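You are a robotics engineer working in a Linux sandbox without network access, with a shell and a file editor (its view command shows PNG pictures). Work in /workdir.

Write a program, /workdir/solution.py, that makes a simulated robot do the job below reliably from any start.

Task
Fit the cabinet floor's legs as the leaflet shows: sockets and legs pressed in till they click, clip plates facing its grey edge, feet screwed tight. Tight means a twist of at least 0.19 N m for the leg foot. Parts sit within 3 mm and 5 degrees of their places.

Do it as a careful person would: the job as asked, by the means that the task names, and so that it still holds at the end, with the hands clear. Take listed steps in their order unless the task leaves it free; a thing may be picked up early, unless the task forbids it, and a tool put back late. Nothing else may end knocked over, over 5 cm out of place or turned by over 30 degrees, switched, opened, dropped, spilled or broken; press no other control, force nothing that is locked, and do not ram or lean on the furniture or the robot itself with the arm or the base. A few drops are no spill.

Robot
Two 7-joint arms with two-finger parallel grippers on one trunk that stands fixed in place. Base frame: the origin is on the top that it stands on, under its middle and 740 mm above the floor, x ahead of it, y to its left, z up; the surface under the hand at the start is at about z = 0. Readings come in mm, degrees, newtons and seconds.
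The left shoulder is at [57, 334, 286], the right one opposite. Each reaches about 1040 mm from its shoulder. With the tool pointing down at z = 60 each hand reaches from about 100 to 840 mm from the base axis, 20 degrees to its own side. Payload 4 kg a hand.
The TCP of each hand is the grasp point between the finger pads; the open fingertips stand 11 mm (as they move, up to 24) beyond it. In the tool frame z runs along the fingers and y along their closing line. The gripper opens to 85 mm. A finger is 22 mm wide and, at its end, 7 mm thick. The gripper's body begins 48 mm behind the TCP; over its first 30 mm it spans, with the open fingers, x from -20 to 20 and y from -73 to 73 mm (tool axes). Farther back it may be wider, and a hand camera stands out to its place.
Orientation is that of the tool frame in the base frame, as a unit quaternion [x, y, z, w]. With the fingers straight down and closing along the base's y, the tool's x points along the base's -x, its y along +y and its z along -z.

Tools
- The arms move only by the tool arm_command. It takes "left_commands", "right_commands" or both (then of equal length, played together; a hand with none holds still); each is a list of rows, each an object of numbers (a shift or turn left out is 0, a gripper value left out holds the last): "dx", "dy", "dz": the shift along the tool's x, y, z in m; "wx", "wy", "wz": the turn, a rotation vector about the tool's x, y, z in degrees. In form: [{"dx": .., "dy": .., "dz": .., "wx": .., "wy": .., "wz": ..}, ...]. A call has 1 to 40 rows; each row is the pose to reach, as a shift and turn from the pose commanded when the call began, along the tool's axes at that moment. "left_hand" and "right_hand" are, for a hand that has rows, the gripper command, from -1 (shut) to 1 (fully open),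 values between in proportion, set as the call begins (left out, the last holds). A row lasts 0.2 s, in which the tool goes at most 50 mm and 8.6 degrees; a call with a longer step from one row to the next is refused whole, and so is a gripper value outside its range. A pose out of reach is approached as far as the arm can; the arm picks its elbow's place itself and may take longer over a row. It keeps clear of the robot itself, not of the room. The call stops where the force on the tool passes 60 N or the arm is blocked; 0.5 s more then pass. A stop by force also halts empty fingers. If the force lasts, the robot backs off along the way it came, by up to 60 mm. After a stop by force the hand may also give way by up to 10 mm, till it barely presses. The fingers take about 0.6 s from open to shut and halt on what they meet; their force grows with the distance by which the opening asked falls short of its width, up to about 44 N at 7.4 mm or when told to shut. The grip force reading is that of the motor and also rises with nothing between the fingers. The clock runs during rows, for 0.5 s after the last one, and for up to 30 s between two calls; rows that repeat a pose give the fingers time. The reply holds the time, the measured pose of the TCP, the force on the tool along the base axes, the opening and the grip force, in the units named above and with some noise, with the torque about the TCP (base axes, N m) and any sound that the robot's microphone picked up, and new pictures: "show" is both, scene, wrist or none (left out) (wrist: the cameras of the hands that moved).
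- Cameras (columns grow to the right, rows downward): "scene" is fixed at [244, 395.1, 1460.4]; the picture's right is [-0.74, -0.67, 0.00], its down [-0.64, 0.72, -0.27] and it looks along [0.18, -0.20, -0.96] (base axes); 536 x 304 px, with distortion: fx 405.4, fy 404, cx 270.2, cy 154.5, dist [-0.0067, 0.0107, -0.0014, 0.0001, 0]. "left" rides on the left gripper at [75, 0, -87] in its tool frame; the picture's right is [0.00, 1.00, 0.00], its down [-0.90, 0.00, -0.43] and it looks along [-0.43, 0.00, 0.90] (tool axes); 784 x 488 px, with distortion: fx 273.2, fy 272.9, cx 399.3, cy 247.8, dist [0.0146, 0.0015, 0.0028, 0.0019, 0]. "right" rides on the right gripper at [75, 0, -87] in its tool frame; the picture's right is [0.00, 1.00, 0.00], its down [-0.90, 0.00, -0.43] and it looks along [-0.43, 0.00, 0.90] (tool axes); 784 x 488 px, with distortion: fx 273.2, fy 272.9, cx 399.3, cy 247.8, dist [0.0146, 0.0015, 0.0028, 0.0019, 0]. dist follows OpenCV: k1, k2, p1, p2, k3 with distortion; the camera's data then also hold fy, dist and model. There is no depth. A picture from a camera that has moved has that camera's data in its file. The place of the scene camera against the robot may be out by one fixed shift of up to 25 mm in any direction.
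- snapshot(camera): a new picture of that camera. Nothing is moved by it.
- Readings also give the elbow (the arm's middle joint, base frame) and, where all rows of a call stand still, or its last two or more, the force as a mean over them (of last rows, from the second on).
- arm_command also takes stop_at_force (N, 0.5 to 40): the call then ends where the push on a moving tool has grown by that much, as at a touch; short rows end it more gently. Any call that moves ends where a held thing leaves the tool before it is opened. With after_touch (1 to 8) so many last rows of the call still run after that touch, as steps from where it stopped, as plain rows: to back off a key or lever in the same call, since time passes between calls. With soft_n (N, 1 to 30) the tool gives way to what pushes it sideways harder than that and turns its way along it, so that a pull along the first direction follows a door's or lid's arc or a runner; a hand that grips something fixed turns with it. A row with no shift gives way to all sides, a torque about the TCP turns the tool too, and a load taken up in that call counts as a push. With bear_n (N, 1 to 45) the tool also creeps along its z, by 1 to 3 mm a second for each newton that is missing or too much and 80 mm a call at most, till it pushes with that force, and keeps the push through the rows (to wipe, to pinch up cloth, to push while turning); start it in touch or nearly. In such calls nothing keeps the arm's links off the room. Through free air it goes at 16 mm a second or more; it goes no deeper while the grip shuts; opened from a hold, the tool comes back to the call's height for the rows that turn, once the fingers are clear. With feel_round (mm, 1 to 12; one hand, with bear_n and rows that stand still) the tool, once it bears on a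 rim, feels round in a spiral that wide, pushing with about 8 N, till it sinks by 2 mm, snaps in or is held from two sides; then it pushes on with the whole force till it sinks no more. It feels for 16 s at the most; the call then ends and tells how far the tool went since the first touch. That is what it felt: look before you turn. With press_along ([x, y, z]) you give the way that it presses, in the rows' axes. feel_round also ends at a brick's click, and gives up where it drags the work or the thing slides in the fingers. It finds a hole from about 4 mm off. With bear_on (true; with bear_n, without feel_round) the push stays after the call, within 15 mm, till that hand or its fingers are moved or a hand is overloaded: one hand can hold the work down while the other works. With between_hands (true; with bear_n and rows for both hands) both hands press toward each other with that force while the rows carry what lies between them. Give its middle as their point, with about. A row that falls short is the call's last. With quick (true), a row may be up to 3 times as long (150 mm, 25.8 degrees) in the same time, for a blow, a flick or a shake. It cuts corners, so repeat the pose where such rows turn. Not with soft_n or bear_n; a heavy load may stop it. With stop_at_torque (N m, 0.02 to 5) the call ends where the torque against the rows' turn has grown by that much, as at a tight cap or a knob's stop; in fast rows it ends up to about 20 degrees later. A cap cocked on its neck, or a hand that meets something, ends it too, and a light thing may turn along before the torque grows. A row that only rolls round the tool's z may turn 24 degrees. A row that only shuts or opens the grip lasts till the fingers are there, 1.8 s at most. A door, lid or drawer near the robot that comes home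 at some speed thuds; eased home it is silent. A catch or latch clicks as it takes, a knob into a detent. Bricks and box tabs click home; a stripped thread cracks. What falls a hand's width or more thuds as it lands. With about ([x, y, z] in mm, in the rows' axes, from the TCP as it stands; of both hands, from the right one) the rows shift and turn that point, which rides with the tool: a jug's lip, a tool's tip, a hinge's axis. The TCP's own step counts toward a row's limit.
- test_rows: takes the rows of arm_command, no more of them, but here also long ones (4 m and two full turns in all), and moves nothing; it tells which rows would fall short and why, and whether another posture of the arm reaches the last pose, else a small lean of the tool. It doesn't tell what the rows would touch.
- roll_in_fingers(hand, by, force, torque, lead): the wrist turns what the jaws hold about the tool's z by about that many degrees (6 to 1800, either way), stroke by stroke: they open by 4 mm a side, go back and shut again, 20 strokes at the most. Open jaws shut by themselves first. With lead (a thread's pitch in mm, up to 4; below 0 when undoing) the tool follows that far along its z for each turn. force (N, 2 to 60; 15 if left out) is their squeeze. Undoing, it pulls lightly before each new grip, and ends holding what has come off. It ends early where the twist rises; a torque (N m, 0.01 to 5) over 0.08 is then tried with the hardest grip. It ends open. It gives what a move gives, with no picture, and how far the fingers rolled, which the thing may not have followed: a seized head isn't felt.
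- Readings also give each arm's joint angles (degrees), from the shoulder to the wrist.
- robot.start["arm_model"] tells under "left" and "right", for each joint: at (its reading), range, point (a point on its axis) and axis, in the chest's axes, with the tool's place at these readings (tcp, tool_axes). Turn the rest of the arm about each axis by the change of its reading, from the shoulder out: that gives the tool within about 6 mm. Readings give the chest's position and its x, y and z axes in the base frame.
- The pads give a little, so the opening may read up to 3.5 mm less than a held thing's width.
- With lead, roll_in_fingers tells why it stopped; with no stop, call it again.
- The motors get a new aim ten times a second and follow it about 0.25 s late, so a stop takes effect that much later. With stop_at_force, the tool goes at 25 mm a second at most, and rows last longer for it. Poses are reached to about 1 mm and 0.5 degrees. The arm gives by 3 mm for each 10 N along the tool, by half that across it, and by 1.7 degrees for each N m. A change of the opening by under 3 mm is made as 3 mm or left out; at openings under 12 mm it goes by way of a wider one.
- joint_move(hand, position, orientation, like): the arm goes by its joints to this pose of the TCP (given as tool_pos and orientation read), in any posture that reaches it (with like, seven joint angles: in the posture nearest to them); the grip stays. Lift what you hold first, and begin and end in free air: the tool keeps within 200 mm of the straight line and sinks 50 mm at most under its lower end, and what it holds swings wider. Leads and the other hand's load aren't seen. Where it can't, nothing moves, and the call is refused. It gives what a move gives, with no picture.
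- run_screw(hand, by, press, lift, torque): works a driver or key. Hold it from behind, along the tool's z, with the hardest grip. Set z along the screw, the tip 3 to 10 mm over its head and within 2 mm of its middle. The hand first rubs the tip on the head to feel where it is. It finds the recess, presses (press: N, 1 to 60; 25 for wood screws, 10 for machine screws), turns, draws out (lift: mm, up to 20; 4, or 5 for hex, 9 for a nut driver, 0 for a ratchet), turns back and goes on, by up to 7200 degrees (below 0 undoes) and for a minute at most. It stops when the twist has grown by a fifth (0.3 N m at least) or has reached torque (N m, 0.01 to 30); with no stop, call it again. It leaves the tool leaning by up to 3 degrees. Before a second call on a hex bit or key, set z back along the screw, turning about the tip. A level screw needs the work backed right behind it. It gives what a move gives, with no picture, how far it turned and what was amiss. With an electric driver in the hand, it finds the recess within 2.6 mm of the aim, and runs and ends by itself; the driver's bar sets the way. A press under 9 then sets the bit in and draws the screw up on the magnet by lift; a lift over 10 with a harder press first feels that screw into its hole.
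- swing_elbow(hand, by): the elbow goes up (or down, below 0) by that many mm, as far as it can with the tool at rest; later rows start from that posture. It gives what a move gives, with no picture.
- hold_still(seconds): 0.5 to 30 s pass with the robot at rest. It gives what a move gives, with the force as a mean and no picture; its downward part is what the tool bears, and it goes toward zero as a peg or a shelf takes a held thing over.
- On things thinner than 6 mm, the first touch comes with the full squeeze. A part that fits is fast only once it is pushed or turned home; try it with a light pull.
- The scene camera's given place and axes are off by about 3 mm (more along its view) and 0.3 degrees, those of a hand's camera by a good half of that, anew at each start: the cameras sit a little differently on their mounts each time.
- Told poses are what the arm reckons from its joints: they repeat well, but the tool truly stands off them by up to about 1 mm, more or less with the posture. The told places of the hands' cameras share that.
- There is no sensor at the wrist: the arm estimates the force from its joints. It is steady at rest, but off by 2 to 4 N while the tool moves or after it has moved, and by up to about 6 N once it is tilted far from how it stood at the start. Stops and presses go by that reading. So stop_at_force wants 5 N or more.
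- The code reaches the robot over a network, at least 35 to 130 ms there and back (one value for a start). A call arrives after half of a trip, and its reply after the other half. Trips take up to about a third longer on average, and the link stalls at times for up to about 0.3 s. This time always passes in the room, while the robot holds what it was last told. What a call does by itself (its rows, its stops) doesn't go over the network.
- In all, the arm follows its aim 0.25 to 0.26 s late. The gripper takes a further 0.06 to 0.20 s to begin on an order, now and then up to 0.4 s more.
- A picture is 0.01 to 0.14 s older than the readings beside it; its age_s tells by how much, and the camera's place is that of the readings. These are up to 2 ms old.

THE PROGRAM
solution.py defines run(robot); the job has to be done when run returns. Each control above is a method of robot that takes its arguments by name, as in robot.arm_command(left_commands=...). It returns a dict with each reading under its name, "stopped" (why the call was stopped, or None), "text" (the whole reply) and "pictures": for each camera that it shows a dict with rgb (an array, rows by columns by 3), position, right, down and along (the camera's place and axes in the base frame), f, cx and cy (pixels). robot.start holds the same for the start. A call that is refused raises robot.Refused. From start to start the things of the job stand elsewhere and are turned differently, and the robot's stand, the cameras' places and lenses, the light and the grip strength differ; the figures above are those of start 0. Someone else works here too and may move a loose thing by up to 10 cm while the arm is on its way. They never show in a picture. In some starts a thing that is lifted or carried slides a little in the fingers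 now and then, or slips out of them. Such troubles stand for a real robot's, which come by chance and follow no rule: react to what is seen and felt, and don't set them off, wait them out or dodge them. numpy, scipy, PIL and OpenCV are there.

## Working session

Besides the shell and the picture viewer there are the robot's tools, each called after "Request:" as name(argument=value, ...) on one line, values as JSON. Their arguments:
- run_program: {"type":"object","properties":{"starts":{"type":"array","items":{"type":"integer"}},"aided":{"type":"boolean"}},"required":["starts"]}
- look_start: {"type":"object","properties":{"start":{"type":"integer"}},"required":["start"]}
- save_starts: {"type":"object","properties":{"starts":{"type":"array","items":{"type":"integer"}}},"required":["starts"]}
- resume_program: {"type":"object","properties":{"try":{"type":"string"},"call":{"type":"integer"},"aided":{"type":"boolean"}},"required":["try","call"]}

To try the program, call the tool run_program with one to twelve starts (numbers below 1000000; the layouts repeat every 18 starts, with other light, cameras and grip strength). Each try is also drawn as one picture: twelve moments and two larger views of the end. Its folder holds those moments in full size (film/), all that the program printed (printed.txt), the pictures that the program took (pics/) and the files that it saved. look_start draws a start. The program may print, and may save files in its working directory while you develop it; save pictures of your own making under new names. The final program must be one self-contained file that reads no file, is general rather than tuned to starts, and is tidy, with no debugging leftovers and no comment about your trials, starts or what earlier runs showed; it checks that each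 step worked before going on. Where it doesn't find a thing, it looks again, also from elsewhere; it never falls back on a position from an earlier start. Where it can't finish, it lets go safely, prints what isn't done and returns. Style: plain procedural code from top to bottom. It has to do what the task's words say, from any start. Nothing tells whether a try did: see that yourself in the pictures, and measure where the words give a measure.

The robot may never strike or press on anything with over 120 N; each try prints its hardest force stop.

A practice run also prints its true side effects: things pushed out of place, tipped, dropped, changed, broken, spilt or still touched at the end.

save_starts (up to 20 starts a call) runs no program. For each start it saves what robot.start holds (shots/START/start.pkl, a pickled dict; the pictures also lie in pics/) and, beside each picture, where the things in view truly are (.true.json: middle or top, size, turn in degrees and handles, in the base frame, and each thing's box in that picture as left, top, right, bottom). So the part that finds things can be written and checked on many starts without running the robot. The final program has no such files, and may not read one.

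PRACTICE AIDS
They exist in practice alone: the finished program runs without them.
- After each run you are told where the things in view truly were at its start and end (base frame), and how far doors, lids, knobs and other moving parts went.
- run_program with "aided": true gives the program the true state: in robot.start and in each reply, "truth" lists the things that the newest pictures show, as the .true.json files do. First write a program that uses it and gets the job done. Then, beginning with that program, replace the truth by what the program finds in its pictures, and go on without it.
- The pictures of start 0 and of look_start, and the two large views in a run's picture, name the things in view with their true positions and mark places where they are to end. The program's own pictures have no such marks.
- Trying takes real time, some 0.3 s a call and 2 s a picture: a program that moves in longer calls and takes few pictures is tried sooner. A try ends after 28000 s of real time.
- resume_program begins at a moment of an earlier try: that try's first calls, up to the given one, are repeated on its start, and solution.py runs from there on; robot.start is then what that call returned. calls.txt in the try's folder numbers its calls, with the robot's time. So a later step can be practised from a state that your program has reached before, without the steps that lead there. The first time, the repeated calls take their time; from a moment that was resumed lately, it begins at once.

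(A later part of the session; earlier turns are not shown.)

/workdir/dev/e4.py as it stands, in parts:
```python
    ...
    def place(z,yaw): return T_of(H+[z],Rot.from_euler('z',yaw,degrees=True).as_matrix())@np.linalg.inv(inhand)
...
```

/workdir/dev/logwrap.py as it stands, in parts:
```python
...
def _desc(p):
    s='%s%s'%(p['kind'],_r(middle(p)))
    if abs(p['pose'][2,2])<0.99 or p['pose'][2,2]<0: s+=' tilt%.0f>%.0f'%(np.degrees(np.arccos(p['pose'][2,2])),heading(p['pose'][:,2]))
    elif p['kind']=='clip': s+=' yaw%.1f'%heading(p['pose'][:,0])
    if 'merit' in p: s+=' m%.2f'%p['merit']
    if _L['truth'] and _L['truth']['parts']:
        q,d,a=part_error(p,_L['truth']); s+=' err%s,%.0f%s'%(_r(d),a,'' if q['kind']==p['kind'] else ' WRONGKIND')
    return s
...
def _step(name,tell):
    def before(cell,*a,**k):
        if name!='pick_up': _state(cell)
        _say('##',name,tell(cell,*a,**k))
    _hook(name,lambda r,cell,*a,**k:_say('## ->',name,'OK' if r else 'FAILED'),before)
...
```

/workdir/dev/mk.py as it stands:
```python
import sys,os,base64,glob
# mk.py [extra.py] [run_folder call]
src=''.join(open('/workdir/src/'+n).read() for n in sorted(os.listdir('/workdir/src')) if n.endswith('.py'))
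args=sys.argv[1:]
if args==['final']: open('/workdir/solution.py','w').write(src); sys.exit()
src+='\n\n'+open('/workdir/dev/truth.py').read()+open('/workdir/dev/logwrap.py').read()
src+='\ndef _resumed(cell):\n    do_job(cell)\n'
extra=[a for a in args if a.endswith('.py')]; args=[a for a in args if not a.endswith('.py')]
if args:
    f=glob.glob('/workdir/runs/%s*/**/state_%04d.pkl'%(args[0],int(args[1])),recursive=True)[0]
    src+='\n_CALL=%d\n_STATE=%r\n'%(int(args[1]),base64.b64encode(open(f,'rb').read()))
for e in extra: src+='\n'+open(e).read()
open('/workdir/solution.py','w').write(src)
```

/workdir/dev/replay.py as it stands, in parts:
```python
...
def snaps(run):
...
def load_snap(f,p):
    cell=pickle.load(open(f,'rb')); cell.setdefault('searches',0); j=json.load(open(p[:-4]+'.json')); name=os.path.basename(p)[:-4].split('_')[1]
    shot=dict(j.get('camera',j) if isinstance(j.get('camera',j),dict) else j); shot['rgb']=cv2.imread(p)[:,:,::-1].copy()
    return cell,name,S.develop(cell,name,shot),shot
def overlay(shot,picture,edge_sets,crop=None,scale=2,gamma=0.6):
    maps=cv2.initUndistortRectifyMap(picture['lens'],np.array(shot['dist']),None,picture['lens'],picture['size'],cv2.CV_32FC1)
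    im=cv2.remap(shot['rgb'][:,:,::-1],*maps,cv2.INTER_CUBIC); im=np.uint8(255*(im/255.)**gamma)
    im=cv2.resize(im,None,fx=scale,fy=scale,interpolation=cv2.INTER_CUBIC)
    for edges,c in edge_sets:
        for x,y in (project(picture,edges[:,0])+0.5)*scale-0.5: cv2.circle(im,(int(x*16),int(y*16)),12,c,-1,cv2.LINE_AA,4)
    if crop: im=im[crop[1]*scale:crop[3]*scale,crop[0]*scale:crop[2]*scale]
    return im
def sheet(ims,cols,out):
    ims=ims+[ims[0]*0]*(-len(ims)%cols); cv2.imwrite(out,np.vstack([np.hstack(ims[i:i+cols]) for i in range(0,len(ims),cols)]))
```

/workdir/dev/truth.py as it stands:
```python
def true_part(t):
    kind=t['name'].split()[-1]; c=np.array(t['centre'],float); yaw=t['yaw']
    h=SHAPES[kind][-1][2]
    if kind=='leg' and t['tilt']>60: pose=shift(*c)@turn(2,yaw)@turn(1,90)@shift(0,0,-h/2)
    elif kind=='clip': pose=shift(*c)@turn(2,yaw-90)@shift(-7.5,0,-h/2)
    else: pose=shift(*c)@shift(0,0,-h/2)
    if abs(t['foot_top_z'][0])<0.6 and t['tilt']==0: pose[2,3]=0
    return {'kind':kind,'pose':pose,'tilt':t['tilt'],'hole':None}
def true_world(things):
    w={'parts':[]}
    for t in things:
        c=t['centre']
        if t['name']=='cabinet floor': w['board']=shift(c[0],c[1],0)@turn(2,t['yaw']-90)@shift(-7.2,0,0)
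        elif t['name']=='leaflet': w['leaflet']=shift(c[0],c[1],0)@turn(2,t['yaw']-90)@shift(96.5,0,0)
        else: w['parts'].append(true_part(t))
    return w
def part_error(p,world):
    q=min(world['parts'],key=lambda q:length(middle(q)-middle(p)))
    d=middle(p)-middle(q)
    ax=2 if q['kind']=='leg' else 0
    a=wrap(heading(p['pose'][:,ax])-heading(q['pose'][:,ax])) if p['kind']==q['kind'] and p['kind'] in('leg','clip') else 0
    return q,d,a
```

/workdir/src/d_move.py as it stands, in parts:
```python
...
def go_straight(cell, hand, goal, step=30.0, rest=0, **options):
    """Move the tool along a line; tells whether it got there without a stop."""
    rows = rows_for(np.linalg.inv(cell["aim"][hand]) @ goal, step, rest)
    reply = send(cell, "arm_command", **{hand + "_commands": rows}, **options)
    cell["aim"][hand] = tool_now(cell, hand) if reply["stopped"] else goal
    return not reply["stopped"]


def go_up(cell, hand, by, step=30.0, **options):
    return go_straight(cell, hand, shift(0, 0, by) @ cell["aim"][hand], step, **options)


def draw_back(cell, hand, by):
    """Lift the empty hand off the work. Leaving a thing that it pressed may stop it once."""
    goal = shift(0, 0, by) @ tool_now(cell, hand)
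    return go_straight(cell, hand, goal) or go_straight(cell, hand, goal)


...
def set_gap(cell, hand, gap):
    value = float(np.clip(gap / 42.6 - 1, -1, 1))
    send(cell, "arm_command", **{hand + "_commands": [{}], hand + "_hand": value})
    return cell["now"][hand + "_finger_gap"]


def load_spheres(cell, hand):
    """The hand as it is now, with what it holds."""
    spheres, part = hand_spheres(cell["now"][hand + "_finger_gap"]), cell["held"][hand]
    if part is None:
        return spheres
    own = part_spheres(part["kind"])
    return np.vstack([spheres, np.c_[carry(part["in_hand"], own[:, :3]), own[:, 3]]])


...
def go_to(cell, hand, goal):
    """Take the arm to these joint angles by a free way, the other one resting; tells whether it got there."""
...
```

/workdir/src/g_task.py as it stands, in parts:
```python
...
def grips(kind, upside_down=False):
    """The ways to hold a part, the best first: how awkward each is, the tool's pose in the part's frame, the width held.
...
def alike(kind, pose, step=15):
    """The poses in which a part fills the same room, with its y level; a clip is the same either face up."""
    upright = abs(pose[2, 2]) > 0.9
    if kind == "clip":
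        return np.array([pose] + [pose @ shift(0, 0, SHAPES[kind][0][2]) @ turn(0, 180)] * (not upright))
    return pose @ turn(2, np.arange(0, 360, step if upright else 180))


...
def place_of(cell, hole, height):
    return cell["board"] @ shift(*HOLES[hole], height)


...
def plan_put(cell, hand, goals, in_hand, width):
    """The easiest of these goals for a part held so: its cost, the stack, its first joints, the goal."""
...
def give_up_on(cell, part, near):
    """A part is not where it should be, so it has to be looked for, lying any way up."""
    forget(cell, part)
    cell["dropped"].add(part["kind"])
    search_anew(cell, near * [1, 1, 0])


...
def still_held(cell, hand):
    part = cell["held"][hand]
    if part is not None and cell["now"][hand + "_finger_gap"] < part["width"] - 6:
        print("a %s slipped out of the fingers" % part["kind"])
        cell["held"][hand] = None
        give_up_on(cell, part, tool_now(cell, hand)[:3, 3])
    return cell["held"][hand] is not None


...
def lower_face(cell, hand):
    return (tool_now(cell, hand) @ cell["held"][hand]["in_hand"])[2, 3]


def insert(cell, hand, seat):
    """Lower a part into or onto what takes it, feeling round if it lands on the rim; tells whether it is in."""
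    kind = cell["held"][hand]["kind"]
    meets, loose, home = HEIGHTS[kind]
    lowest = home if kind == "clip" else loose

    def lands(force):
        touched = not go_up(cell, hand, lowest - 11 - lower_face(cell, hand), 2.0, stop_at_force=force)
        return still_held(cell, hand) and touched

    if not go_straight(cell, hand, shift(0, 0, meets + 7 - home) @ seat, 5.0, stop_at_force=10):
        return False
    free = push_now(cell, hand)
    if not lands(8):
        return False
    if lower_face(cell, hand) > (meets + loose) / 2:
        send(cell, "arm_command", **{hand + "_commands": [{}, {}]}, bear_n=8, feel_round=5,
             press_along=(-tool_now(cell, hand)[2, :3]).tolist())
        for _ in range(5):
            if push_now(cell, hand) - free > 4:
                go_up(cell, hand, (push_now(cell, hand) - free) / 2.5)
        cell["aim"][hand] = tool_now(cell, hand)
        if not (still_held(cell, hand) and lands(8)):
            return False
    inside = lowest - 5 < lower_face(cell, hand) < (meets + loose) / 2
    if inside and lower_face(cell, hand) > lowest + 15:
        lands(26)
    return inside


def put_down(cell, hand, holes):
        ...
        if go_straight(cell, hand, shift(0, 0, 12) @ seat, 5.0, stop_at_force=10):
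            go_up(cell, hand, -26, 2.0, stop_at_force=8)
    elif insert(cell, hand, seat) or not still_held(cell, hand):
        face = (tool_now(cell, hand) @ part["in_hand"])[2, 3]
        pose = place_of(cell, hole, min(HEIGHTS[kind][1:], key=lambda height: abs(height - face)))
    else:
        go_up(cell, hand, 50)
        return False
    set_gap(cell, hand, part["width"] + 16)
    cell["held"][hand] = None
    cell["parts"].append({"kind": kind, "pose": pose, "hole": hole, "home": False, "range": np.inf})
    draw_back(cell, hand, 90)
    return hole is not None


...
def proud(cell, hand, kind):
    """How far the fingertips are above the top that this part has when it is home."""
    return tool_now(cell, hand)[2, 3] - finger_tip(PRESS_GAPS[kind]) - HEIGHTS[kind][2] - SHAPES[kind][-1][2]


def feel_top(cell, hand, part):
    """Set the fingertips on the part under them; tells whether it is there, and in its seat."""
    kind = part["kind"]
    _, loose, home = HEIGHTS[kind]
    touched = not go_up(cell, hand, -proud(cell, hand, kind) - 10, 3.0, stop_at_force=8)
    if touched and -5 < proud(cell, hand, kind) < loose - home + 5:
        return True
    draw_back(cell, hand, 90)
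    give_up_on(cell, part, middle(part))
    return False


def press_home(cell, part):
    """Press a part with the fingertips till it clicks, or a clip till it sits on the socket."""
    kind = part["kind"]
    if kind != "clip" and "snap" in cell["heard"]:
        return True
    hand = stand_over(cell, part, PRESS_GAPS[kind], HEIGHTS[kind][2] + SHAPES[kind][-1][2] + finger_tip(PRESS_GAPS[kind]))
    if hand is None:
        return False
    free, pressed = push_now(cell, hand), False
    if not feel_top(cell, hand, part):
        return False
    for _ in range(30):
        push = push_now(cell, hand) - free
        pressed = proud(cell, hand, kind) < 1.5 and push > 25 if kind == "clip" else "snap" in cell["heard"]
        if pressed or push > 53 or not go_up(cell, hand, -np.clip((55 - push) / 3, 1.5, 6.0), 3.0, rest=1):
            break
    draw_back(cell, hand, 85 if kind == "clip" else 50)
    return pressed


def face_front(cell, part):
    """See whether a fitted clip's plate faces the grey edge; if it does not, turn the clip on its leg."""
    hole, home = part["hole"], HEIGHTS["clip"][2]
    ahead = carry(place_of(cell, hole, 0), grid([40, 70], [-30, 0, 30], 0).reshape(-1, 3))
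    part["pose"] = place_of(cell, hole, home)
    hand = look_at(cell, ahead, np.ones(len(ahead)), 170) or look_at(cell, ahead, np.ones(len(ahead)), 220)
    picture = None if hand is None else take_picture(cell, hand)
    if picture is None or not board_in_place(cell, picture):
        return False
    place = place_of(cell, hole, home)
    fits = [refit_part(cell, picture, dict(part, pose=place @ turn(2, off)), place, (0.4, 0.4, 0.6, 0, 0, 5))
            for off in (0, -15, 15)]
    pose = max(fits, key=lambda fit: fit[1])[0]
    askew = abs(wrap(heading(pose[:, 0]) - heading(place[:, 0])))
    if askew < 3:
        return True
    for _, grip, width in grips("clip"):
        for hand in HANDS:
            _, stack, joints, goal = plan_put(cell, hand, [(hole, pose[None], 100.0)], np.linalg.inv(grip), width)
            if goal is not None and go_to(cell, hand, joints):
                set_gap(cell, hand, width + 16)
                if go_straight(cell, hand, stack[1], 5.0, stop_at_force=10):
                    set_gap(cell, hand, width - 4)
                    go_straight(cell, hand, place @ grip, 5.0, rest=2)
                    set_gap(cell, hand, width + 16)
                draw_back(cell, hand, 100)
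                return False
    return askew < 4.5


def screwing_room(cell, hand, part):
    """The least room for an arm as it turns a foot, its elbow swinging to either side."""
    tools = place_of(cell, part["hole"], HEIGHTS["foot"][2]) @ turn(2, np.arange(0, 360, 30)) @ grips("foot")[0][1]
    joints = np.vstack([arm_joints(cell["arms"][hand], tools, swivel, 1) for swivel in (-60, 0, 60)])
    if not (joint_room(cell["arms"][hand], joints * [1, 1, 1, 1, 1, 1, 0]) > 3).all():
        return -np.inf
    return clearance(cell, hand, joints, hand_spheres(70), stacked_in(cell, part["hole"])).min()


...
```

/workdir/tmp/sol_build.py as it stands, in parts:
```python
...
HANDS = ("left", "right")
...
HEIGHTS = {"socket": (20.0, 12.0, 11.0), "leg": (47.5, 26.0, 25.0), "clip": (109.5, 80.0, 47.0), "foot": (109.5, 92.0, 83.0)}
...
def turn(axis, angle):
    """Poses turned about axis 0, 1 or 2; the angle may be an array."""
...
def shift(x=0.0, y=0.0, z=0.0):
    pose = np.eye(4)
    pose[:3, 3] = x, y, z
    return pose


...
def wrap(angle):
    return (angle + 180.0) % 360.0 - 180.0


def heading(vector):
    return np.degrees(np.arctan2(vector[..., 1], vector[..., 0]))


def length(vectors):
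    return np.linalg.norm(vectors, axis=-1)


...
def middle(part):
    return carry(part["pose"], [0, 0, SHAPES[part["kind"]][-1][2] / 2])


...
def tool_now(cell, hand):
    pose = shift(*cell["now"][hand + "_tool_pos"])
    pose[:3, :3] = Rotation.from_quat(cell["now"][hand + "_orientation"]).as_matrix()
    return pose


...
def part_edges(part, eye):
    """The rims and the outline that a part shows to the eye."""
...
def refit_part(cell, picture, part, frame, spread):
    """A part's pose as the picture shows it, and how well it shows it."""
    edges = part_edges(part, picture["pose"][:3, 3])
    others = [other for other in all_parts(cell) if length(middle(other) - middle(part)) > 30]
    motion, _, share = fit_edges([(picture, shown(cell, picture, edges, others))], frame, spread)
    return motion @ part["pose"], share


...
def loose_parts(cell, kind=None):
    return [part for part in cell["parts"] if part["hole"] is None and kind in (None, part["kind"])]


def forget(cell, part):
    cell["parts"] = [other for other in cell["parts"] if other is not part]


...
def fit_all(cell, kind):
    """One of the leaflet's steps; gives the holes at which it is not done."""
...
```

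```bash
cd /workdir && cat > tmp/r15.py <<'EOF'
exec(open('/workdir/dev/replay.py').read())
np.set_printoptions(suppress=True,linewidth=200,precision=1)
ims=[]
for n,f,p,ctx in snaps('031_start37'):
    if n==241:
        cell,name,pic,shot=load_snap(f,p)
        part=min(loose_parts(cell,'leg'),key=lambda q:length(middle(q)-[342,-328,16]))
        ims.append(overlay(shot,pic,[(part_edges(part,pic['pose'][:3,3]),(0,255,0))],(280,40,520,360),2))
    if n==246:
        cell,name,pic,shot=load_snap(f,p)
        part=cell['held'][name]; tool=tool_now(cell,name); held=tool@part['in_hand']
        frame = tool @ turn(1, np.degrees(np.arctan2(part["in_hand"][0, 2], part["in_hand"][2, 2])))
        res=[]
        for rot in (-20,-15,-10,-5,0,5,10,15,20):
            for sl in (-15,-10,-5,0,5,10):
              for sx in (-5,0,5):
                seed=frame@turn(1,rot)@shift(sx,0,sl)@np.linalg.inv(frame)@held
                pose,share=refit_part(cell,pic,dict(part,pose=seed),frame,(2.5,0.3,2.5,0,2.5,0))
                d=np.linalg.inv(frame)@pose@np.linalg.inv(held)@frame
                res.append((share,d,pose))
        res.sort(key=lambda r:-r[0])
        for share,d,pose in res[:12]: print('%.2f'%share,d[:3,3],Rotation.from_matrix(d[:3,:3]).as_rotvec(degrees=True))
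        for q in (held,res[0][2]):
            ims.append(overlay(shot,pic,[(part_edges(dict(part,pose=q),pic['pose'][:3,3]),(0,255,0))],(280,40,520,360),2))
sheet(ims,3,'tmp/o.png')
EOF
python3 tmp/r15.py
```

```text
0.64 [-6.   0.3  1.8] [ 0.  -7.8  0. ]
0.63 [ 2.7  0.5 -8.9] [0.  4.9 0. ]
0.62 [-6.   0.3  1.9] [ 0.  -7.8  0. ]
0.62 [-5.6  0.3  2.1] [ 0.  -7.5  0. ]
0.61 [  2.3   0.5 -10.1] [0.  4.9 0. ]
0.61 [-6.   0.3  1.8] [-0.  -7.8  0. ]
0.60 [-5.9  0.3  1.9] [-0.  -7.8  0. ]
0.60 [ 9.6  0.4 -5.1] [-0.  12.8  0. ]
0.60 [-5.6  0.3  2.2] [ 0.  -7.5  0. ]
0.60 [  2.2   0.5 -10.2] [0.  4.8 0. ]
0.60 [-5.9  0.3  1.8] [ 0.  -7.7  0. ]
0.59 [-5.7  0.3  2.1] [-0.  -7.7  0. ]
```

View /workdir/tmp/o.png

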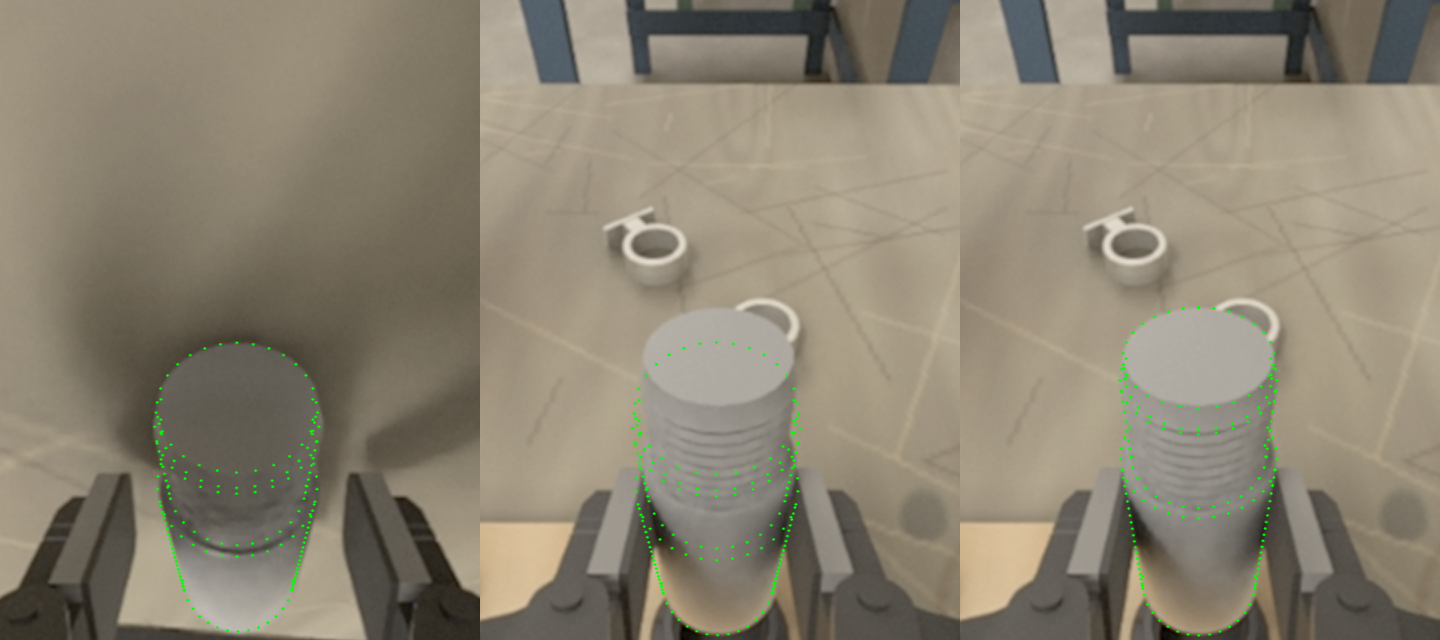

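```bash
cd /workdir && python3 - <<'EOF'
p='src/g_task.py'; s=open(p).read()
s=s.replace('''    inside = lowest - 5 < lower_face(cell, hand) < (meets + loose) / 2
''','''    inside = lowest - 5 < lower_face(cell, hand) < min(loose + 6, (meets + loose) / 2)
''')
old=s[s.index('def feel_top('):s.index('def press_home(')]
new='''def grip_fitted(cell, part):
    """Shut a hand's fingers on a part in its seat; gives that hand, its grip and the width held, or None."""
    goals = [(part["hole"], alike(part["kind"], part["pose"]), 100.0)]
    for _, grip, width in grips(part["kind"]):
        for hand in HANDS:
            _, stack, joints, goal = plan_put(cell, hand, goals, np.linalg.inv(grip), width)
            if goal is not None and go_to(cell, hand, joints):
                set_gap(cell, hand, width + 26)
                if go_straight(cell, hand, stack[1], 5.0, stop_at_force=10) and abs(set_gap(cell, hand, width - 8) - width) < 4.5:
                    return hand, grip, width
                let_go(cell, hand, width)
                return None
    return None


def let_go(cell, hand, width):
    set_gap(cell, hand, width + 16)
    draw_back(cell, hand, 90)


def take_out(cell, part):
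    """Lift a part that stands askew off its seat; it is to be laid down and taken anew."""
    hold = grip_fitted(cell, part)
    if hold is None:
        return
    hand, grip, width = hold
    if go_up(cell, hand, 70, 5.0, stop_at_force=25):
        forget(cell, part)
        cell["held"][hand] = dict(part, hole=None, in_hand=np.linalg.inv(grip), width=width, misses=3)
    else:
        let_go(cell, hand, width)


def feel_top(cell, hand, part):
    """Set the fingertips on the part under them; tells whether it is there, and in its seat."""
    kind = part["kind"]
    _, loose, home = HEIGHTS[kind]
    touched = not go_up(cell, hand, -proud(cell, hand, kind) - 10, 3.0, stop_at_force=8)
    above = proud(cell, hand, kind)
    if touched and -5 < above < loose - home + 5:
        return True
    draw_back(cell, hand, 90)
    if touched and above > 0:
        part["pose"] = place_of(cell, part["hole"], home + above)
        take_out(cell, part)
    else:
        give_up_on(cell, part, middle(part))
    return False


'''
s=s.replace(old,new)
old=s[s.index('    pose = max(fits, key=lambda fit: fit[1])[0]\n    askew'):s.index('def screwing_room(')]
new='''    pose = max(fits, key=lambda fit: fit[1])[0]
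    askew = abs(wrap(heading(pose[:, 0]) - heading(place[:, 0])))
    hold = None if askew < 3 else grip_fitted(cell, dict(part, pose=pose))
    if hold is None:
        return askew < 4.5
    hand, grip, width = hold
    go_straight(cell, hand, place @ grip, 5.0, rest=2)
    let_go(cell, hand, width)
    return False


'''
s=s.replace(old,new)
s=s.replace('''    set_gap(cell, hand, part["width"] + 16)
    cell["held"][hand] = None
    cell["parts"].append({"kind": kind, "pose": pose, "hole": hole, "home": False, "range": np.inf})
    draw_back(cell, hand, 90)
''','''    cell["held"][hand] = None
    cell["parts"].append({"kind": kind, "pose": pose, "hole": hole, "home": False, "range": np.inf})
    let_go(cell, hand, part["width"])
''')
# let_go belongs with the moves
lg='''def let_go(cell, hand, width):
    set_gap(cell, hand, width + 16)
    draw_back(cell, hand, 90)


'''
s=s.replace(lg,'')
open(p,'w').write(s)
p='src/d_move.py'; d=open(p).read()
d=d.replace('def load_spheres(',lg+'def load_spheres(')
open(p,'w').write(d)
EOF
cat dev/logwrap.py; ls runs/031_start37 | grep state | sed -n 20,40p | tr '\n' ' '
```

```text
import pickle as _pk, time as _tm, sys as _sys, base64 as _b64, traceback as _tb
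_L={'truth':None,'n':0}
def _say(*a): print(*a,file=_L['f'],flush=True)
def _r(v,n=1): return np.round(np.asarray(v,float),n).tolist()
class _Log:
    def __init__(s,r):
        s.r=r; s.start=r.start; s.Refused=r.Refused; _L['f']=open('log.txt','w'); s.t=_tm.time()
    def __getattr__(s,name):
        def call(**kw):
            hand=kw.get('hand') or kw.get('camera') or ('left' if 'left_commands' in kw else 'right')
            short={k:(np.round(v,0).astype(int).tolist() if k in('position','like') else round(v,2) if isinstance(v,float) else v) for k,v in kw.items() if not k.endswith('commands') and k not in('orientation','hand','camera','position','press_along','like')}
            if name=='arm_command':
                rows=kw[hand+'_commands']; short['n']=len(rows); short['to']=[round(rows[-1].get(k,0)*(1000 if k[0]=='d' else 1),1) for k in('dx','dy','dz','wx','wy','wz')]
            try: r=getattr(s.r,name)(**kw)
            except s.Refused as e:
                _say('   REFUSED',name,hand,short,kw.get('like'),e); _L['n']+=0; raise
            _L['n']+=1
            if name=='snapshot':
                if r.get('truth'): _L['truth']=true_world(r['truth']['things'] if isinstance(r['truth'],dict) else r['truth'])
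                _L['pics']=_L.get('pics',0)+1
                _say(_L['n'],'snap',hand); return r
            if name=='test_rows': return r
            extra=[l for l in r['text'].split('\n') if not l.startswith(('left_','right_','chest','time','left joints','right joints'))]
            off=''
            if name=='joint_move' and np.abs(np.array(kw['like'])-r[hand+'_joint angles']).max()>3: off='OFFPOSTURE'+str(_r(kw['like'],0))
            _say(_L['n'],'t%.0f'%r['time'],name[:5],hand[0],' '.join('%s=%s'%(k[:8],v) for k,v in short.items()),'->',r[hand+'_tool_pos'],'F',r[hand+'_ft_force'],'Tz',r[hand+'_wrist_torque'][2],'gap',r[hand+'_finger_gap'],'q',np.round(r[hand+'_joint angles']).astype(int).tolist(),off,[e.replace("the force on the tool changed by as much as was asked; the commanded pose now lies on the row's line, as far along as the tool got",'TOUCH') for e in extra] or '')
            return r
        return call
def _desc(p):
    s='%s%s'%(p['kind'],_r(middle(p)))
    if abs(p['pose'][2,2])<0.99 or p['pose'][2,2]<0: s+=' tilt%.0f>%.0f'%(np.degrees(np.arccos(p['pose'][2,2])),heading(p['pose'][:,2]))
    elif p['kind']=='clip': s+=' yaw%.1f'%heading(p['pose'][:,0])
    if 'merit' in p: s+=' m%.2f'%p['merit']
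    if _L['truth'] and _L['truth']['parts']:
        q,d,a=part_error(p,_L['truth']); s+=' err%s,%.0f%s'%(_r(d),a,'' if q['kind']==p['kind'] else ' WRONGKIND')
    return s
def _board(cell):
    b=cell['board']; s='board %s %.2f'%(_r(b[:2,3]),heading(b[:,0]))
    if _L['truth'] and 'board' in _L['truth']:
        t=_L['truth']['board']; s+=' err%s,%.1f'%(_r((b-t)[:2,3]),wrap(heading(b[:,0])-heading(t[:,0])))
    return s
def _hook(name,after=None,before=None):
    if name not in globals(): return
    f=globals()[name]
    def g(*a,**k):
        if before: before(*a,**k)
        t=_tm.process_time(); r=f(*a,**k)
        if after: after(r,*a,**k)
        return r
    globals()[name]=g
def _fit(r,*a,**k): _L['share']=r[2]
_hook('fit_edges',_fit)
_hook('refit_board',lambda r,cell,*a,**k:_say('   #',_board(cell),'share %.2f'%_L['share'],r))
_hook('front_merit',lambda r,cell,picture,pose:_say('   # front',_r(pose[:2,3]),_r(heading(pose[:,0])),'share %.2f merit %.2f'%(_L['share'],r)))
_hook('blemish',lambda r,picture,part:_say('   #     blemish %.2f'%r,_desc(part)) if r>0 else None)
_hook('find_leaflet',lambda r,*a,**k:_say('   # leaflet',None if r is None else (_r(r[:2,3]),_r(heading(r[:,0]))),'share %.2f'%_L['share'],'true',(_r(_L['truth']['leaflet'][:2,3]),_r(heading(_L['truth']['leaflet'][:,0]))) if _L['truth'] and 'leaflet' in _L['truth'] else None))
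_hook('find_parts',lambda r,*a,**k:[_say('   #   seen',_desc(p)) for p in r])
def _rp(r,cell,picture,part,*a,**k):
    if _sys._getframe(2).f_code.co_name not in('find_parts','settled'): _say('   # refit',_sys._getframe(2).f_code.co_name,_desc(dict(part,pose=r[0])),'moved',_r(middle(dict(part,pose=r[0]))-middle(part)),'turned',_r(Rotation.from_matrix(r[0][:3,:3]@part['pose'][:3,:3].T).as_rotvec(degrees=True)),'share %.2f'%r[1])
_hook('refit_part',_rp)
_hook('calibrate',lambda r,cell,hand:_say('   # mount',hand,_r(cell['mount'][hand][:3,3],2),_r(Rotation.from_matrix(cell['mount'][hand][:3,:3]).as_rotvec(degrees=True),2),'share %.2f'%_L['share'],_board(cell)))
_hook('find_way',lambda r,*a:_say('   # NO WAY') if r is None else None)
def _state(cell,name='state'):
    _pk.dump({k:v for k,v in cell.items() if k not in('robot','now')}|{'_truth':_L['truth'],'_pic':_L.get('pics'),'now':{k:v for k,v in cell['now'].items() if k not in('pictures','truth')}},open(name+'_%04d.pkl'%_L['n'],'wb'))
_hook('take_picture',lambda r,cell,name:_state(cell,'snap'))
def _step(name,tell):
    def before(cell,*a,**k):
        if name!='pick_up': _state(cell)
        _say('##',name,tell(cell,*a,**k))
    _hook(name,lambda r,cell,*a,**k:_say('## ->',name,'OK' if r else 'FAILED'),before)
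_hook('find_missing',None,lambda cell:_state(cell))
_hook('plan_pick',lambda r,cell,kind,holes:_say('## NO PLAN',kind,holes,[_desc(p) for p in loose_parts(cell,kind)]) if r is None else None)
_step('pick_up',lambda cell,hand,part,grip,width,*a:'%s %s lean %.0f width %.0f'%(hand,_desc(part),np.degrees(np.arccos(-grip[2,2])),width))
_step('put_down',lambda cell,hand,holes:'%s %s %s'%(hand,cell['held'][hand]['kind'],holes))
_step('press_home',lambda cell,part:'%s hole %d'%(part['kind'],part['hole']))
_step('screw_home',lambda cell,part:'%s hole %d'%(part['kind'],part['hole']))
_hook('insert',lambda r,cell,hand,*a:_say('   # insert',r,'lower face %.1f'%lower_face(cell,hand) if cell['held'][hand] else 'lost'))
_hook('feel_top',lambda r,cell,hand,part:_say('   # top',r,'proud %.1f'%proud(cell,hand,part['kind'])))
_hook('check_hold',lambda r,cell,hand,*a:_say('   # held now',_desc(all_parts(cell)[-1])),lambda cell,hand,*a:None)
_step('face_front',lambda cell,part:'hole %d'%part['hole'])
_step('shove',lambda cell,part:_desc(part))
_hook('seen_again',lambda r,*a:_say('   # again',r and _desc(r)+' share %.2f'%r['share']))
_hook('locate_board',None,lambda cell:_say('## locate_board'))
_run=run
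def run(robot):
    w=_Log(robot)
    try:
        if globals().get('_STATE'):
            cell=_pk.loads(_b64.b64decode(_STATE)); cell['robot']=w; cell.setdefault('searches',0); cell['now'].update(robot.start); _L['n']=_CALL
            _resumed(cell)
        else: _run(w)
    except Exception:
        _say(_tb.format_exc()); print(_tb.format_exc()[-600:])
    _say('real time %.0f'%(_tm.time()-w.t))
state_0211.pkl state_0219.pkl state_0226.pkl state_0235.pkl state_0243.pkl state_0250.pkl state_0257.pkl state_0269.pkl state_0284.pkl state_0299.pkl state_0314.pkl state_0316.pkl state_0321.pkl state_0360.pkl state_0375.pkl state_0414.pkl state_0427.pkl state_0441.pkl state_0480.pkl state_0485.pkl state_0498.pkl 
```

```bash
cd /workdir && ls dev; cat > dev/x_leg.py <<'EOF'
_step('take_out',lambda cell,part:_desc(part))
def _resumed(cell):
    print(fit_all(cell,'leg'))
EOF
python3 dev/mk.py dev/x_leg.py 031_start37 250
```

```text
camu.py
e1.py
e10.py
e11.py
e2.py
e3.py
e4.py
e5.py
e6.py
e6b.py
e7.py
e8.py
e9.py
exp_base.py
lg.sh
lib.py
logwrap.py
mk.py
mont.py
replay.py
st1.py
sum.sh
truth.py
why.py
x_refuse.py
x_survey.py
```

Request:
resume_program(try="031_start37", call=250)

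```text
start 37: the program ran to its end; ended at 714 s after 98 calls; force stops 0; side effects: none; picture: runs/032_start37/film.png
truly, at the start (base frame, mm): toe kick clip middle [352.0, 455.0, 9.0], turned -18.0 degrees; toe kick clip middle [280.0, 541.0, 9.0], turned -144.0 degrees; leg socket middle [173.0, 425.0, 18.0], turned -14.0 degrees; cabinet leg middle [283.0, -122.0, 16.0], turned -82.0 degrees; leg foot middle [160.0, -321.0, 21.0], turned -59.0 degrees; leg socket middle [160.0, 532.0, 18.0], turned 30.0 degrees; cabinet leg middle [451.0, 16.0, 16.0], turned -96.0 degrees; leg foot middle [109.0, -160.0, 21.0], turned -123.0 degrees; leg socket middle [428.0, 123.0, 18.0], turned 137.0 degrees; cabinet leg middle [343.0, -328.0, 16.0], turned 108.0 degrees; leg foot middle [423.0, -269.0, 21.0], turned 161.0 degrees; leg socket middle [-12.0, 241.0, 18.0], turned 29.0 degrees; cabinet leg middle [237.0, -238.0, 16.0], turned 17.0 degrees; leg foot middle [345.0, -152.0, 21.0], turned -32.0 degrees; leaflet middle [603.0, 63.0, 133.0], turned -92.0 degrees; cabinet floor middle [257.0, 150.0, 10.0], turned -90.0 degrees
truly, at the end (base frame, mm): toe kick clip middle [352.0, 455.0, 9.0], turned -18.0 degrees; toe kick clip middle [280.0, 541.0, 9.0], turned -144.0 degrees; leg socket middle [329.0, 285.0, 29.0], turned -13.0 degrees; cabinet leg middle [199.0, 285.0, 67.0], turned -34.0 degrees; leg foot middle [160.0, -321.0, 21.0], turned -59.0 degrees; leg socket middle [199.0, 285.0, 29.0], turned -99.0 degrees; cabinet leg middle [329.0, 15.0, 67.0], turned -59.0 degrees; leg foot middle [109.0, -160.0, 21.0], turned -123.0 degrees; leg socket middle [329.0, 15.0, 29.0], turned 122.0 degrees; cabinet leg middle [329.0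, 285.0, 67.0], turned 97.0 degrees; leg foot middle [423.0, -269.0, 21.0], turned 161.0 degrees; leg socket middle [199.0, 15.0, 29.0], turned 29.0 degrees; cabinet leg middle [199.0, 15.0, 67.0], turned -30.0 degrees; leg foot middle [345.0, -152.0, 21.0], turned -32.0 degrees; cabinet floor middle [257.0, 150.0, 10.0], turned -90.0 degrees
[]
```

```bash
cd /workdir && grep -v "refit check_hold\|seen " runs/032_start37/log.txt | head -90 | cut -c1-200
```

```text
## press_home leg hole 2
251 t526 joint r  -> [509.1, 294.5, 144.5] F [1.4, 2.1, 0.5] Tz -0.04 gap 47.7 q [58, 49, 0, 74, 30, 22, -33]  
252 t530 joint r  -> [328.5, 284.5, 165.4] F [0.6, 0.6, -2.3] Tz 0.05 gap 47.7 q [66, 58, 0, 38, 1, 84, -36]  
253 snap right
   # board [262.9, 150.6] -179.80 share 0.63 True
254 t531 arm_c r right_ha=-1.0 n=1 to=[0, 0, 0, 0, 0, 0] -> [329.1, 284.5, 165.0] F [0.6, 0.6, -2.5] Tz 0.06 gap 0.0 q [66, 58, 0, 38, 1, 84, -36]  
255 t532 arm_c r n=1 to=[-0.6, -2.1, 8.1, -0.0, -0.0, 0.0] -> [327.2, 285.8, 158.0] F [-0.4, -0.1, -0.3] Tz 0.09 gap 0.0 q [66, 58, 0, 38, 1, 83, -37]  
256 t534 arm_c r stop_at_=8 n=12 to=[0.0, 0.0, 34.3, -0.0, 0.0, 0.0] -> [328.4, 285.8, 143.3] F [0.5, -1.5, 1.1] Tz 0.12 gap 0.0 q [66, 59, 0, 40, 1, 81, -37]  ['stopped in row 8 (right hand): TOUCH']
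257 t535 arm_c r n=3 to=[0.1, 0.2, -90.0, 0.0, -0.0, -0.0] -> [327.0, 285.6, 233.6] F [0.3, 0.3, 0.6] Tz 0.05 gap 0.0 q [66, 58, 0, 25, 0, 96, -36]  
## take_out leg[327.4, 285.8, 76.8]
258 t537 joint r  -> [534.7, 33.0, 313.4] F [1.0, 0.1, -0.8] Tz 0.02 gap 0.0 q [37, 42, 0, 43, 0, 95, -36]  
259 t540 joint r  -> [556.9, -257.0, 370.7] F [1.3, -0.1, 0.0] Tz -0.08 gap 0.0 q [9, 27, 1, 60, 0, 94, -36]  
260 t543 joint r  -> [239.1, -542.1, 394.9] F [3.8, 1.7, -0.4] Tz -0.1 gap 0.0 q [-50, -5, 1, 95, 0, 90, -36]  
261 t545 joint l  -> [331.1, 296.9, 187.0] F [1.4, 0.3, 0.1] Tz -0.2 gap 57.6 q [-29, 27, 0, 118, -32, 73, -26]  
262 t546 arm_c l left_han=0.36 n=1 to=[0, 0, 0, 0, 0, 0] -> [331.0, 297.2, 187.2] F [1.0, -0.1, -0.2] Tz -0.2 gap 57.6 q [-29, 27, 0, 118, -32, 73, -26]  
263 t551 arm_c l stop_at_=10 n=21 to=[70.7, -0.1, 70.9, -0.0, 0.0, 0.0] -> [329.9, 297.5, 87.7] F [1.6, -0.7, 0.1] Tz -0.19 gap 57.6 q [-30, 41, -1, 121, -36, 58, -16]  
264 t552 arm_c l left_han=-0.44 n=1 to=[0, 0, 0, 0, 0, 0] -> [330.1, 297.4, 87.7] F [1.5, -0.8, 0.2] Tz -0.15 gap 32.4 q [-30, 41, -1, 121, -36, 58, -16]  
265 t556 arm_c l stop_at_=25 n=15 to=[-49.5, 0.0, -49.5, 0.0, 0.0, 0.0] -> [330.8, 296.9, 157.3] F [0.1, 0.3, -1.4] Tz -0.11 gap 32.4 q [-29, 31, 0, 119, -34, 68, -23]  
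## -> take_out FAILED
   # top False proud 261.1
## -> press_home FAILED
## put_down left leg [0, 2]
266 t559 joint l  -> [223.1, 506.8, 126.7] F [0.9, -2.2, 1.2] Tz 0.02 gap 32.4 q [-36, 16, 4, 130, 8, 44, -37]  
267 t562 joint l  -> [203.1, 639.0, 186.9] F [0.5, -0.2, 0.0] Tz 0.27 gap 32.4 q [-39, 2, 12, 140, 49, 21, -52] OFFPOSTURE[-48.0, 2.0, 3.0, 140.0, 50.0, 21.0, -53.0] 
   REFUSED joint_move left {} [-26.12010700684071, 18.143457762028817, 1.6190836865716134, 130.80523435277064, 99.80590344587806, -21.866651970973713, -34.85995434701971] it found no way there; nothin
268 t564 joint l  -> [392.2, 599.9, 186.6] F [0.4, -1.4, -1.5] Tz 0.3 gap 32.4 q [-32, 10, 7, 136, 70, 0, -39] OFFPOSTURE[-33.0, 10.0, 7.0, 135.0, 75.0, -0.0, -43.0] 
269 t566 joint l  -> [488.1, 425.8, 159.1] F [-0.4, -1.5, -0.9] Tz 0.15 gap 32.1 q [-26, 18, 2, 131, 100, -22, -35]  
270 t570 joint l  -> [269.0, 203.4, 128.4] F [2.7, 0.3, 0.5] Tz -0.24 gap 32.1 q [-4, 34, 0, 122, 149, -65, -17]  
271 snap left
   # held now leg[260.4, 194.3, 116.1] tilt90>45
272 t573 arm_c l stop_at_=10 n=14 to=[-49.2, -0.3, 46.5, -0.0, -0.1, 0.0] -> [271.1, 204.3, 60.6] F [0.0, 0.6, 0.8] Tz 0.02 gap 32.1 q [-5, 45, 0, 122, 146, -55, -10]  
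273 t576 arm_c l stop_at_=8 n=14 to=[-18.3, 0.0, 18.4, 0.0, 0.0, 0.0] -> [270.6, 204.7, 46.2] F [0.4, 0.3, 0.7] Tz -0.04 gap 32.1 q [-5, 47, -1, 122, 146, -54, -9]  ['stopped in row 11 (left hand): TO
274 t577 arm_c l left_han=0.13 n=1 to=[0, 0, 0, 0, 0, 0] -> [271.2, 204.6, 46.8] F [0.5, 0.0, 0.6] Tz -0.04 gap 48.3 q [-5, 47, 0, 122, 146, -53, -9]  
275 t578 arm_c l n=4 to=[64.1, -0.8, -64.0, 0.0, -0.5, 0.1] -> [271.6, 203.4, 137.6] F [1.2, -0.2, 0.7] Tz -0.02 gap 48.3 q [-3, 32, 2, 121, 149, -66, -18]  
## -> put_down FAILED
## pick_up left leg[262.7, 195.6, 36.0] tilt90>45 lean 45 width 32
276 t580 joint l  -> [292.3, 226.0, 127.0] F [0.6, -0.4, 0.8] Tz -0.15 gap 48.3 q [12, 38, 28, 118, 142, -77, -3]  
277 t581 arm_c l left_han=0.13 n=1 to=[0, 0, 0, 0, 0, 0] -> [292.3, 226.2, 126.9] F [0.4, -0.2, 0.8] Tz -0.12 gap 48.3 q [12, 38, 28, 118, 142, -77, -3]  
278 snap left
   # again leg[258.5, 198.5, 36.0] tilt90>44 m1.63 share 0.79
279 t583 arm_c l n=1 to=[-5.1, 3.9, 14.7, -0.5, -0.0, 0.5] -> [284.7, 224.5, 112.7] F [1.3, -0.4, 1.0] Tz -0.22 gap 48.3 q [12, 40, 28, 119, 142, -75, -1]  
280 t586 arm_c l stop_at_=10 n=14 to=[-26.8, 0.0, 64.7, 0.0, -0.0, -0.0] -> [265.1, 205.1, 48.3] F [1.1, -1.0, -0.2] Tz -0.18 gap 48.3 q [12, 48, 23, 124, 134, -64, 6]  
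281 snap left
   # refit pick_up leg[259.1, 198.8, 35.4] tilt90>44 m1.63 moved [0.6, 0.3, -0.6] turned [-0.0, -0.0, -0.2] share 0.91
282 t588 arm_c l left_han=-1.0 n=1 to=[0, 0, 0, 0, 0, 0] -> [265.4, 205.2, 48.5] F [1.4, -1.2, -0.1] Tz -0.2 gap 32.1 q [12, 48, 23, 124, 134, -65, 6]  
283 t589 arm_c l n=3 to=[53.0, -0.0, -53.0, 0.0, -0.0, -0.0] -> [265.9, 205.3, 123.3] F [2.3, -0.3, -0.4] Tz -0.12 gap 32.1 q [14, 37, 26, 123, 141, -73, -3]  
## -> pick_up OK
## put_down left leg [0, 2]
284 t592 joint l  -> [443.8, 364.8, 117.0] F [-2.1, -1.4, -1.0] Tz 0.29 gap 32.1 q [2, 24, 31, 131, 114, -37, 1]  
285 t595 joint l  -> [346.5, 621.4, 176.1] F [0.5, -1.8, -1.0] Tz 0.4 gap 31.5 q [-9, 11, 36, 138, 94, -2, -4] OFFPOSTURE[-8.0, 11.0, 38.0, 138.0, 85.0, -2.0, 5.0] 
286 t597 joint l  -> [440.3, 509.8, 167.4] F [0.5, -0.4, -1.0] Tz 0.19 gap 31.5 q [15, 23, 18, 124, 56, 37, 12]  
287 t600 joint l  -> [330.5, 273.0, 148.9] F [0.6, 0.0, -0.1] Tz 0.21 gap 31.5 q [39, 36, -1, 110, 26, 75, 19]  
288 snap left
   # held now leg[327.3, 286.0, 139.8] m1.63
   # board [264.8, 149.9] -179.80 share 0.72 True
289 t603 arm_c l stop_at_=10 n=9 to=[31.3, -1.5, 29.3, -0.0, -0.1, -0.0] -> [332.0, 272.4, 106.2] F [0.8, 0.5, 0.6] Tz 0.43 gap 31.5 q [39, 41, -1, 111, 27, 69, 16]  
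290 t607 arm_c l stop_at_=8 n=20 to=[28.1, 0.0, 28.2, 0.0, -0.0, 0.0] -> [332.4, 272.8, 77.7] F [0.2, 1.0, 2.0] Tz 0.33 gap 31.5 q [39, 45, 0, 111, 28, 66, 15]  ['stopped in row 17 (left hand): TOUCH'
   # insert True lower face 26.3
291 t608 arm_c l left_han=0.13 n=1 to=[0, 0, 0, 0, 0, 0] -> [333.0, 271.8, 77.5] F [0.8, 0.1, 0.8] Tz 0.41 gap 48.3 q [39, 45, 0, 111, 27, 66, 15]  
292 t609 arm_c l n=3 to=[-62.6, -0.6, -64.4, 0.0, -0.0, 0.0] -> [333.1, 271.4, 167.1] F [0.5, 1.0, 1.4] Tz 0.25 gap 48.3 q [38, 34, -2, 109, 26, 78, 20]  
## -> put_down OK
## press_home leg hole 2
293 t614 joint l  -> [323.9, 275.8, 165.2] F [-1.1, -0.1, 0.4] Tz 0.14 gap 48.3 q [13, 8, 3, 129, -1, 44, -51] OFFPOSTURE[11.0, 8.0, 0.0, 129.0, -1.0, 44.0, -52.0] 
294 t615 joint l  -> [329.2, 284.8, 165.3] F [-0.3, -1.5, 1.3] Tz 0.12 gap 48.3 q [13, 8, 4, 129, -1, 44, -54] OFFPOSTURE[9.0, 8.0, 0.0, 129.0, 0.0, 44.0, -54.0] 
295 snap left
   # board [264.2, 149.5] 179.93 share 0.78 True
296 t616 arm_c l left_han=-1.0 n=1 to=[0, 0, 0, 0, 0, 0] -> [329.1, 284.6, 165.4] F [-0.4, -1.4, 1.3] Tz 0.12 gap 0.0 q [13, 8, 4, 129, -1, 44, -54]  
297 t617 arm_c l n=1 to=[-0.4, 0.5, 8.0, 0.0, -0.0, 0.3] -> [329.3, 284.7, 158.0] F [0.6, -1.3, 1.6] Tz 0.07 gap 0.0 q [13, 9, 4, 130, -1, 42, -54]  
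298 t620 arm_c l stop_at_=8 n=12 to=[-0.0, 0.0, 34.3, -0.0, 0.0, -0.0] -> [330.0, 284.5, 133.6] F [0.4, -1.2, 1.1] Tz 0.14 gap 0.0 q [9, 12, 0, 132, 0, 36, -55]  ['heard: snap', 'stopped in row 11 (le
   # top True proud -0.1
299 t621 arm_c l n=2 to=[0.0, -0.1, -50.0, 0.0, 0.0, -0.0] -> [328.9, 284.3, 184.1] F [-0.7, -0.5, 0.6] Tz 0.06 gap 0.0 q [9, 5, 0, 127, 0, 48, -55]  
## -> press_home OK
## pick_up left leg[283.6, -123.7, 16.0] tilt90>-82 m1.66 lean 90 width 32
300 t625 joint l  -> [312.1, -75.2, 149.4] F [-1.1, -0.5, 1.6] Tz 0.06 gap 0.0 q [58, 32, -1, 94, 2, 54, 10]  
301 t627 joint l  -> [282.9, -121.0, 118.8] F [0.7, -1.2, 0.2] Tz 0.07 gap 0.0 q [63, 37, -1, 90, 1, 52, 18]  
302 t628 arm_c l left_han=0.13 n=1 to=[0, 0, 0, 0, 0, 0] -> [283.1, -120.8, 118.7] F [0.9, -1.3, 0.6] Tz 0.08 gap 47.7 q [63, 37, -2, 90, 1, 52, 18]  
303 snap left
   # again leg[284.6, -121.9, 16.0] tilt90>-82 m1.58 share 0.73
304 t629 arm_c l n=1 to=[-1.7, -1.3, 15.1, -0.0, -0.0, -0.5] -> [284.3, -118.3, 102.7] F [-0.2, -0.4, 0.0] Tz 0.08 gap 47.7 q [62, 38, -1, 92, 1, 50, 17]  
305 t632 arm_c l stop_at_=10 n=14 to=[0.0, 0.0, 70.0, 0.0, 0.0, 0.0] -> [284.3, -118.5, 32.8] F [0.8, -1.1, 1.1] Tz 0.22 gap 47.7 q [62, 45, -2, 94, 2, 40, 17]  
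306 snap left
   # refit pick_up leg[284.2, -121.6, 14.8] tilt90>-81 m1.58 moved [-0.4, 0.3, -1.2] turned [-0.0, 0.0, 0.2] share 0.71
307 t634 arm_c l left_han=-1.0 n=1 to=[0, 0, 0, 0, 0, 0] -> [284.4, -118.6, 33.2] F [0.9, -1.2, 1.1] Tz 0.22 gap 32.1 q [62, 45, -2, 94, 2, 40, 17]  
308 t635 arm_c l n=3 to=[0.0, 0.0, -75.0, 0.0, 0.0, 0.0] -> [284.2, -119.0, 108.9] F [1.2, -1.9, 0.7] Tz 0.07 gap 32.1 q [62, 38, -2, 91, 2, 51, 17]  
## -> pick_up OK
## put_down left leg [0]
309 t640 joint l  -> [379.5, 75.3, 211.4] F [0.3, -0.5, -0.9] Tz -0.04 gap 32.1 q [35, 7, 10, 128, -42, 26, -63]  
310 t643 joint l  -> [261.8, 102.3, 134.9] F [-0.4, -1.2, 0.6] Tz 0.02 gap 32.1 q [50, 15, 2, 127, -2, 38, -91]  
311 snap left
   # held now leg[264.0, 103.8, 116.4] tilt89>45 m1.58
```

```bash
cd /workdir && echo "_step('take_out',lambda cell,part:_desc(part))" > /tmp/l && python3 - <<'EOF'
p='/workdir/dev/logwrap.py'; s=open(p).read()
s=s.replace("_step('shove'","_step('take_out',lambda cell,part:_desc(part))\n_step('shove'")
open(p,'w').write(s)
EOF
sed -i 1d dev/x_leg.py; python3 dev/mk.py; df -h /workdir | tail -1; du -sh runs
```

```text
/dev/vda        252G  2.9G   79G   4% /
1.5G	runs
```

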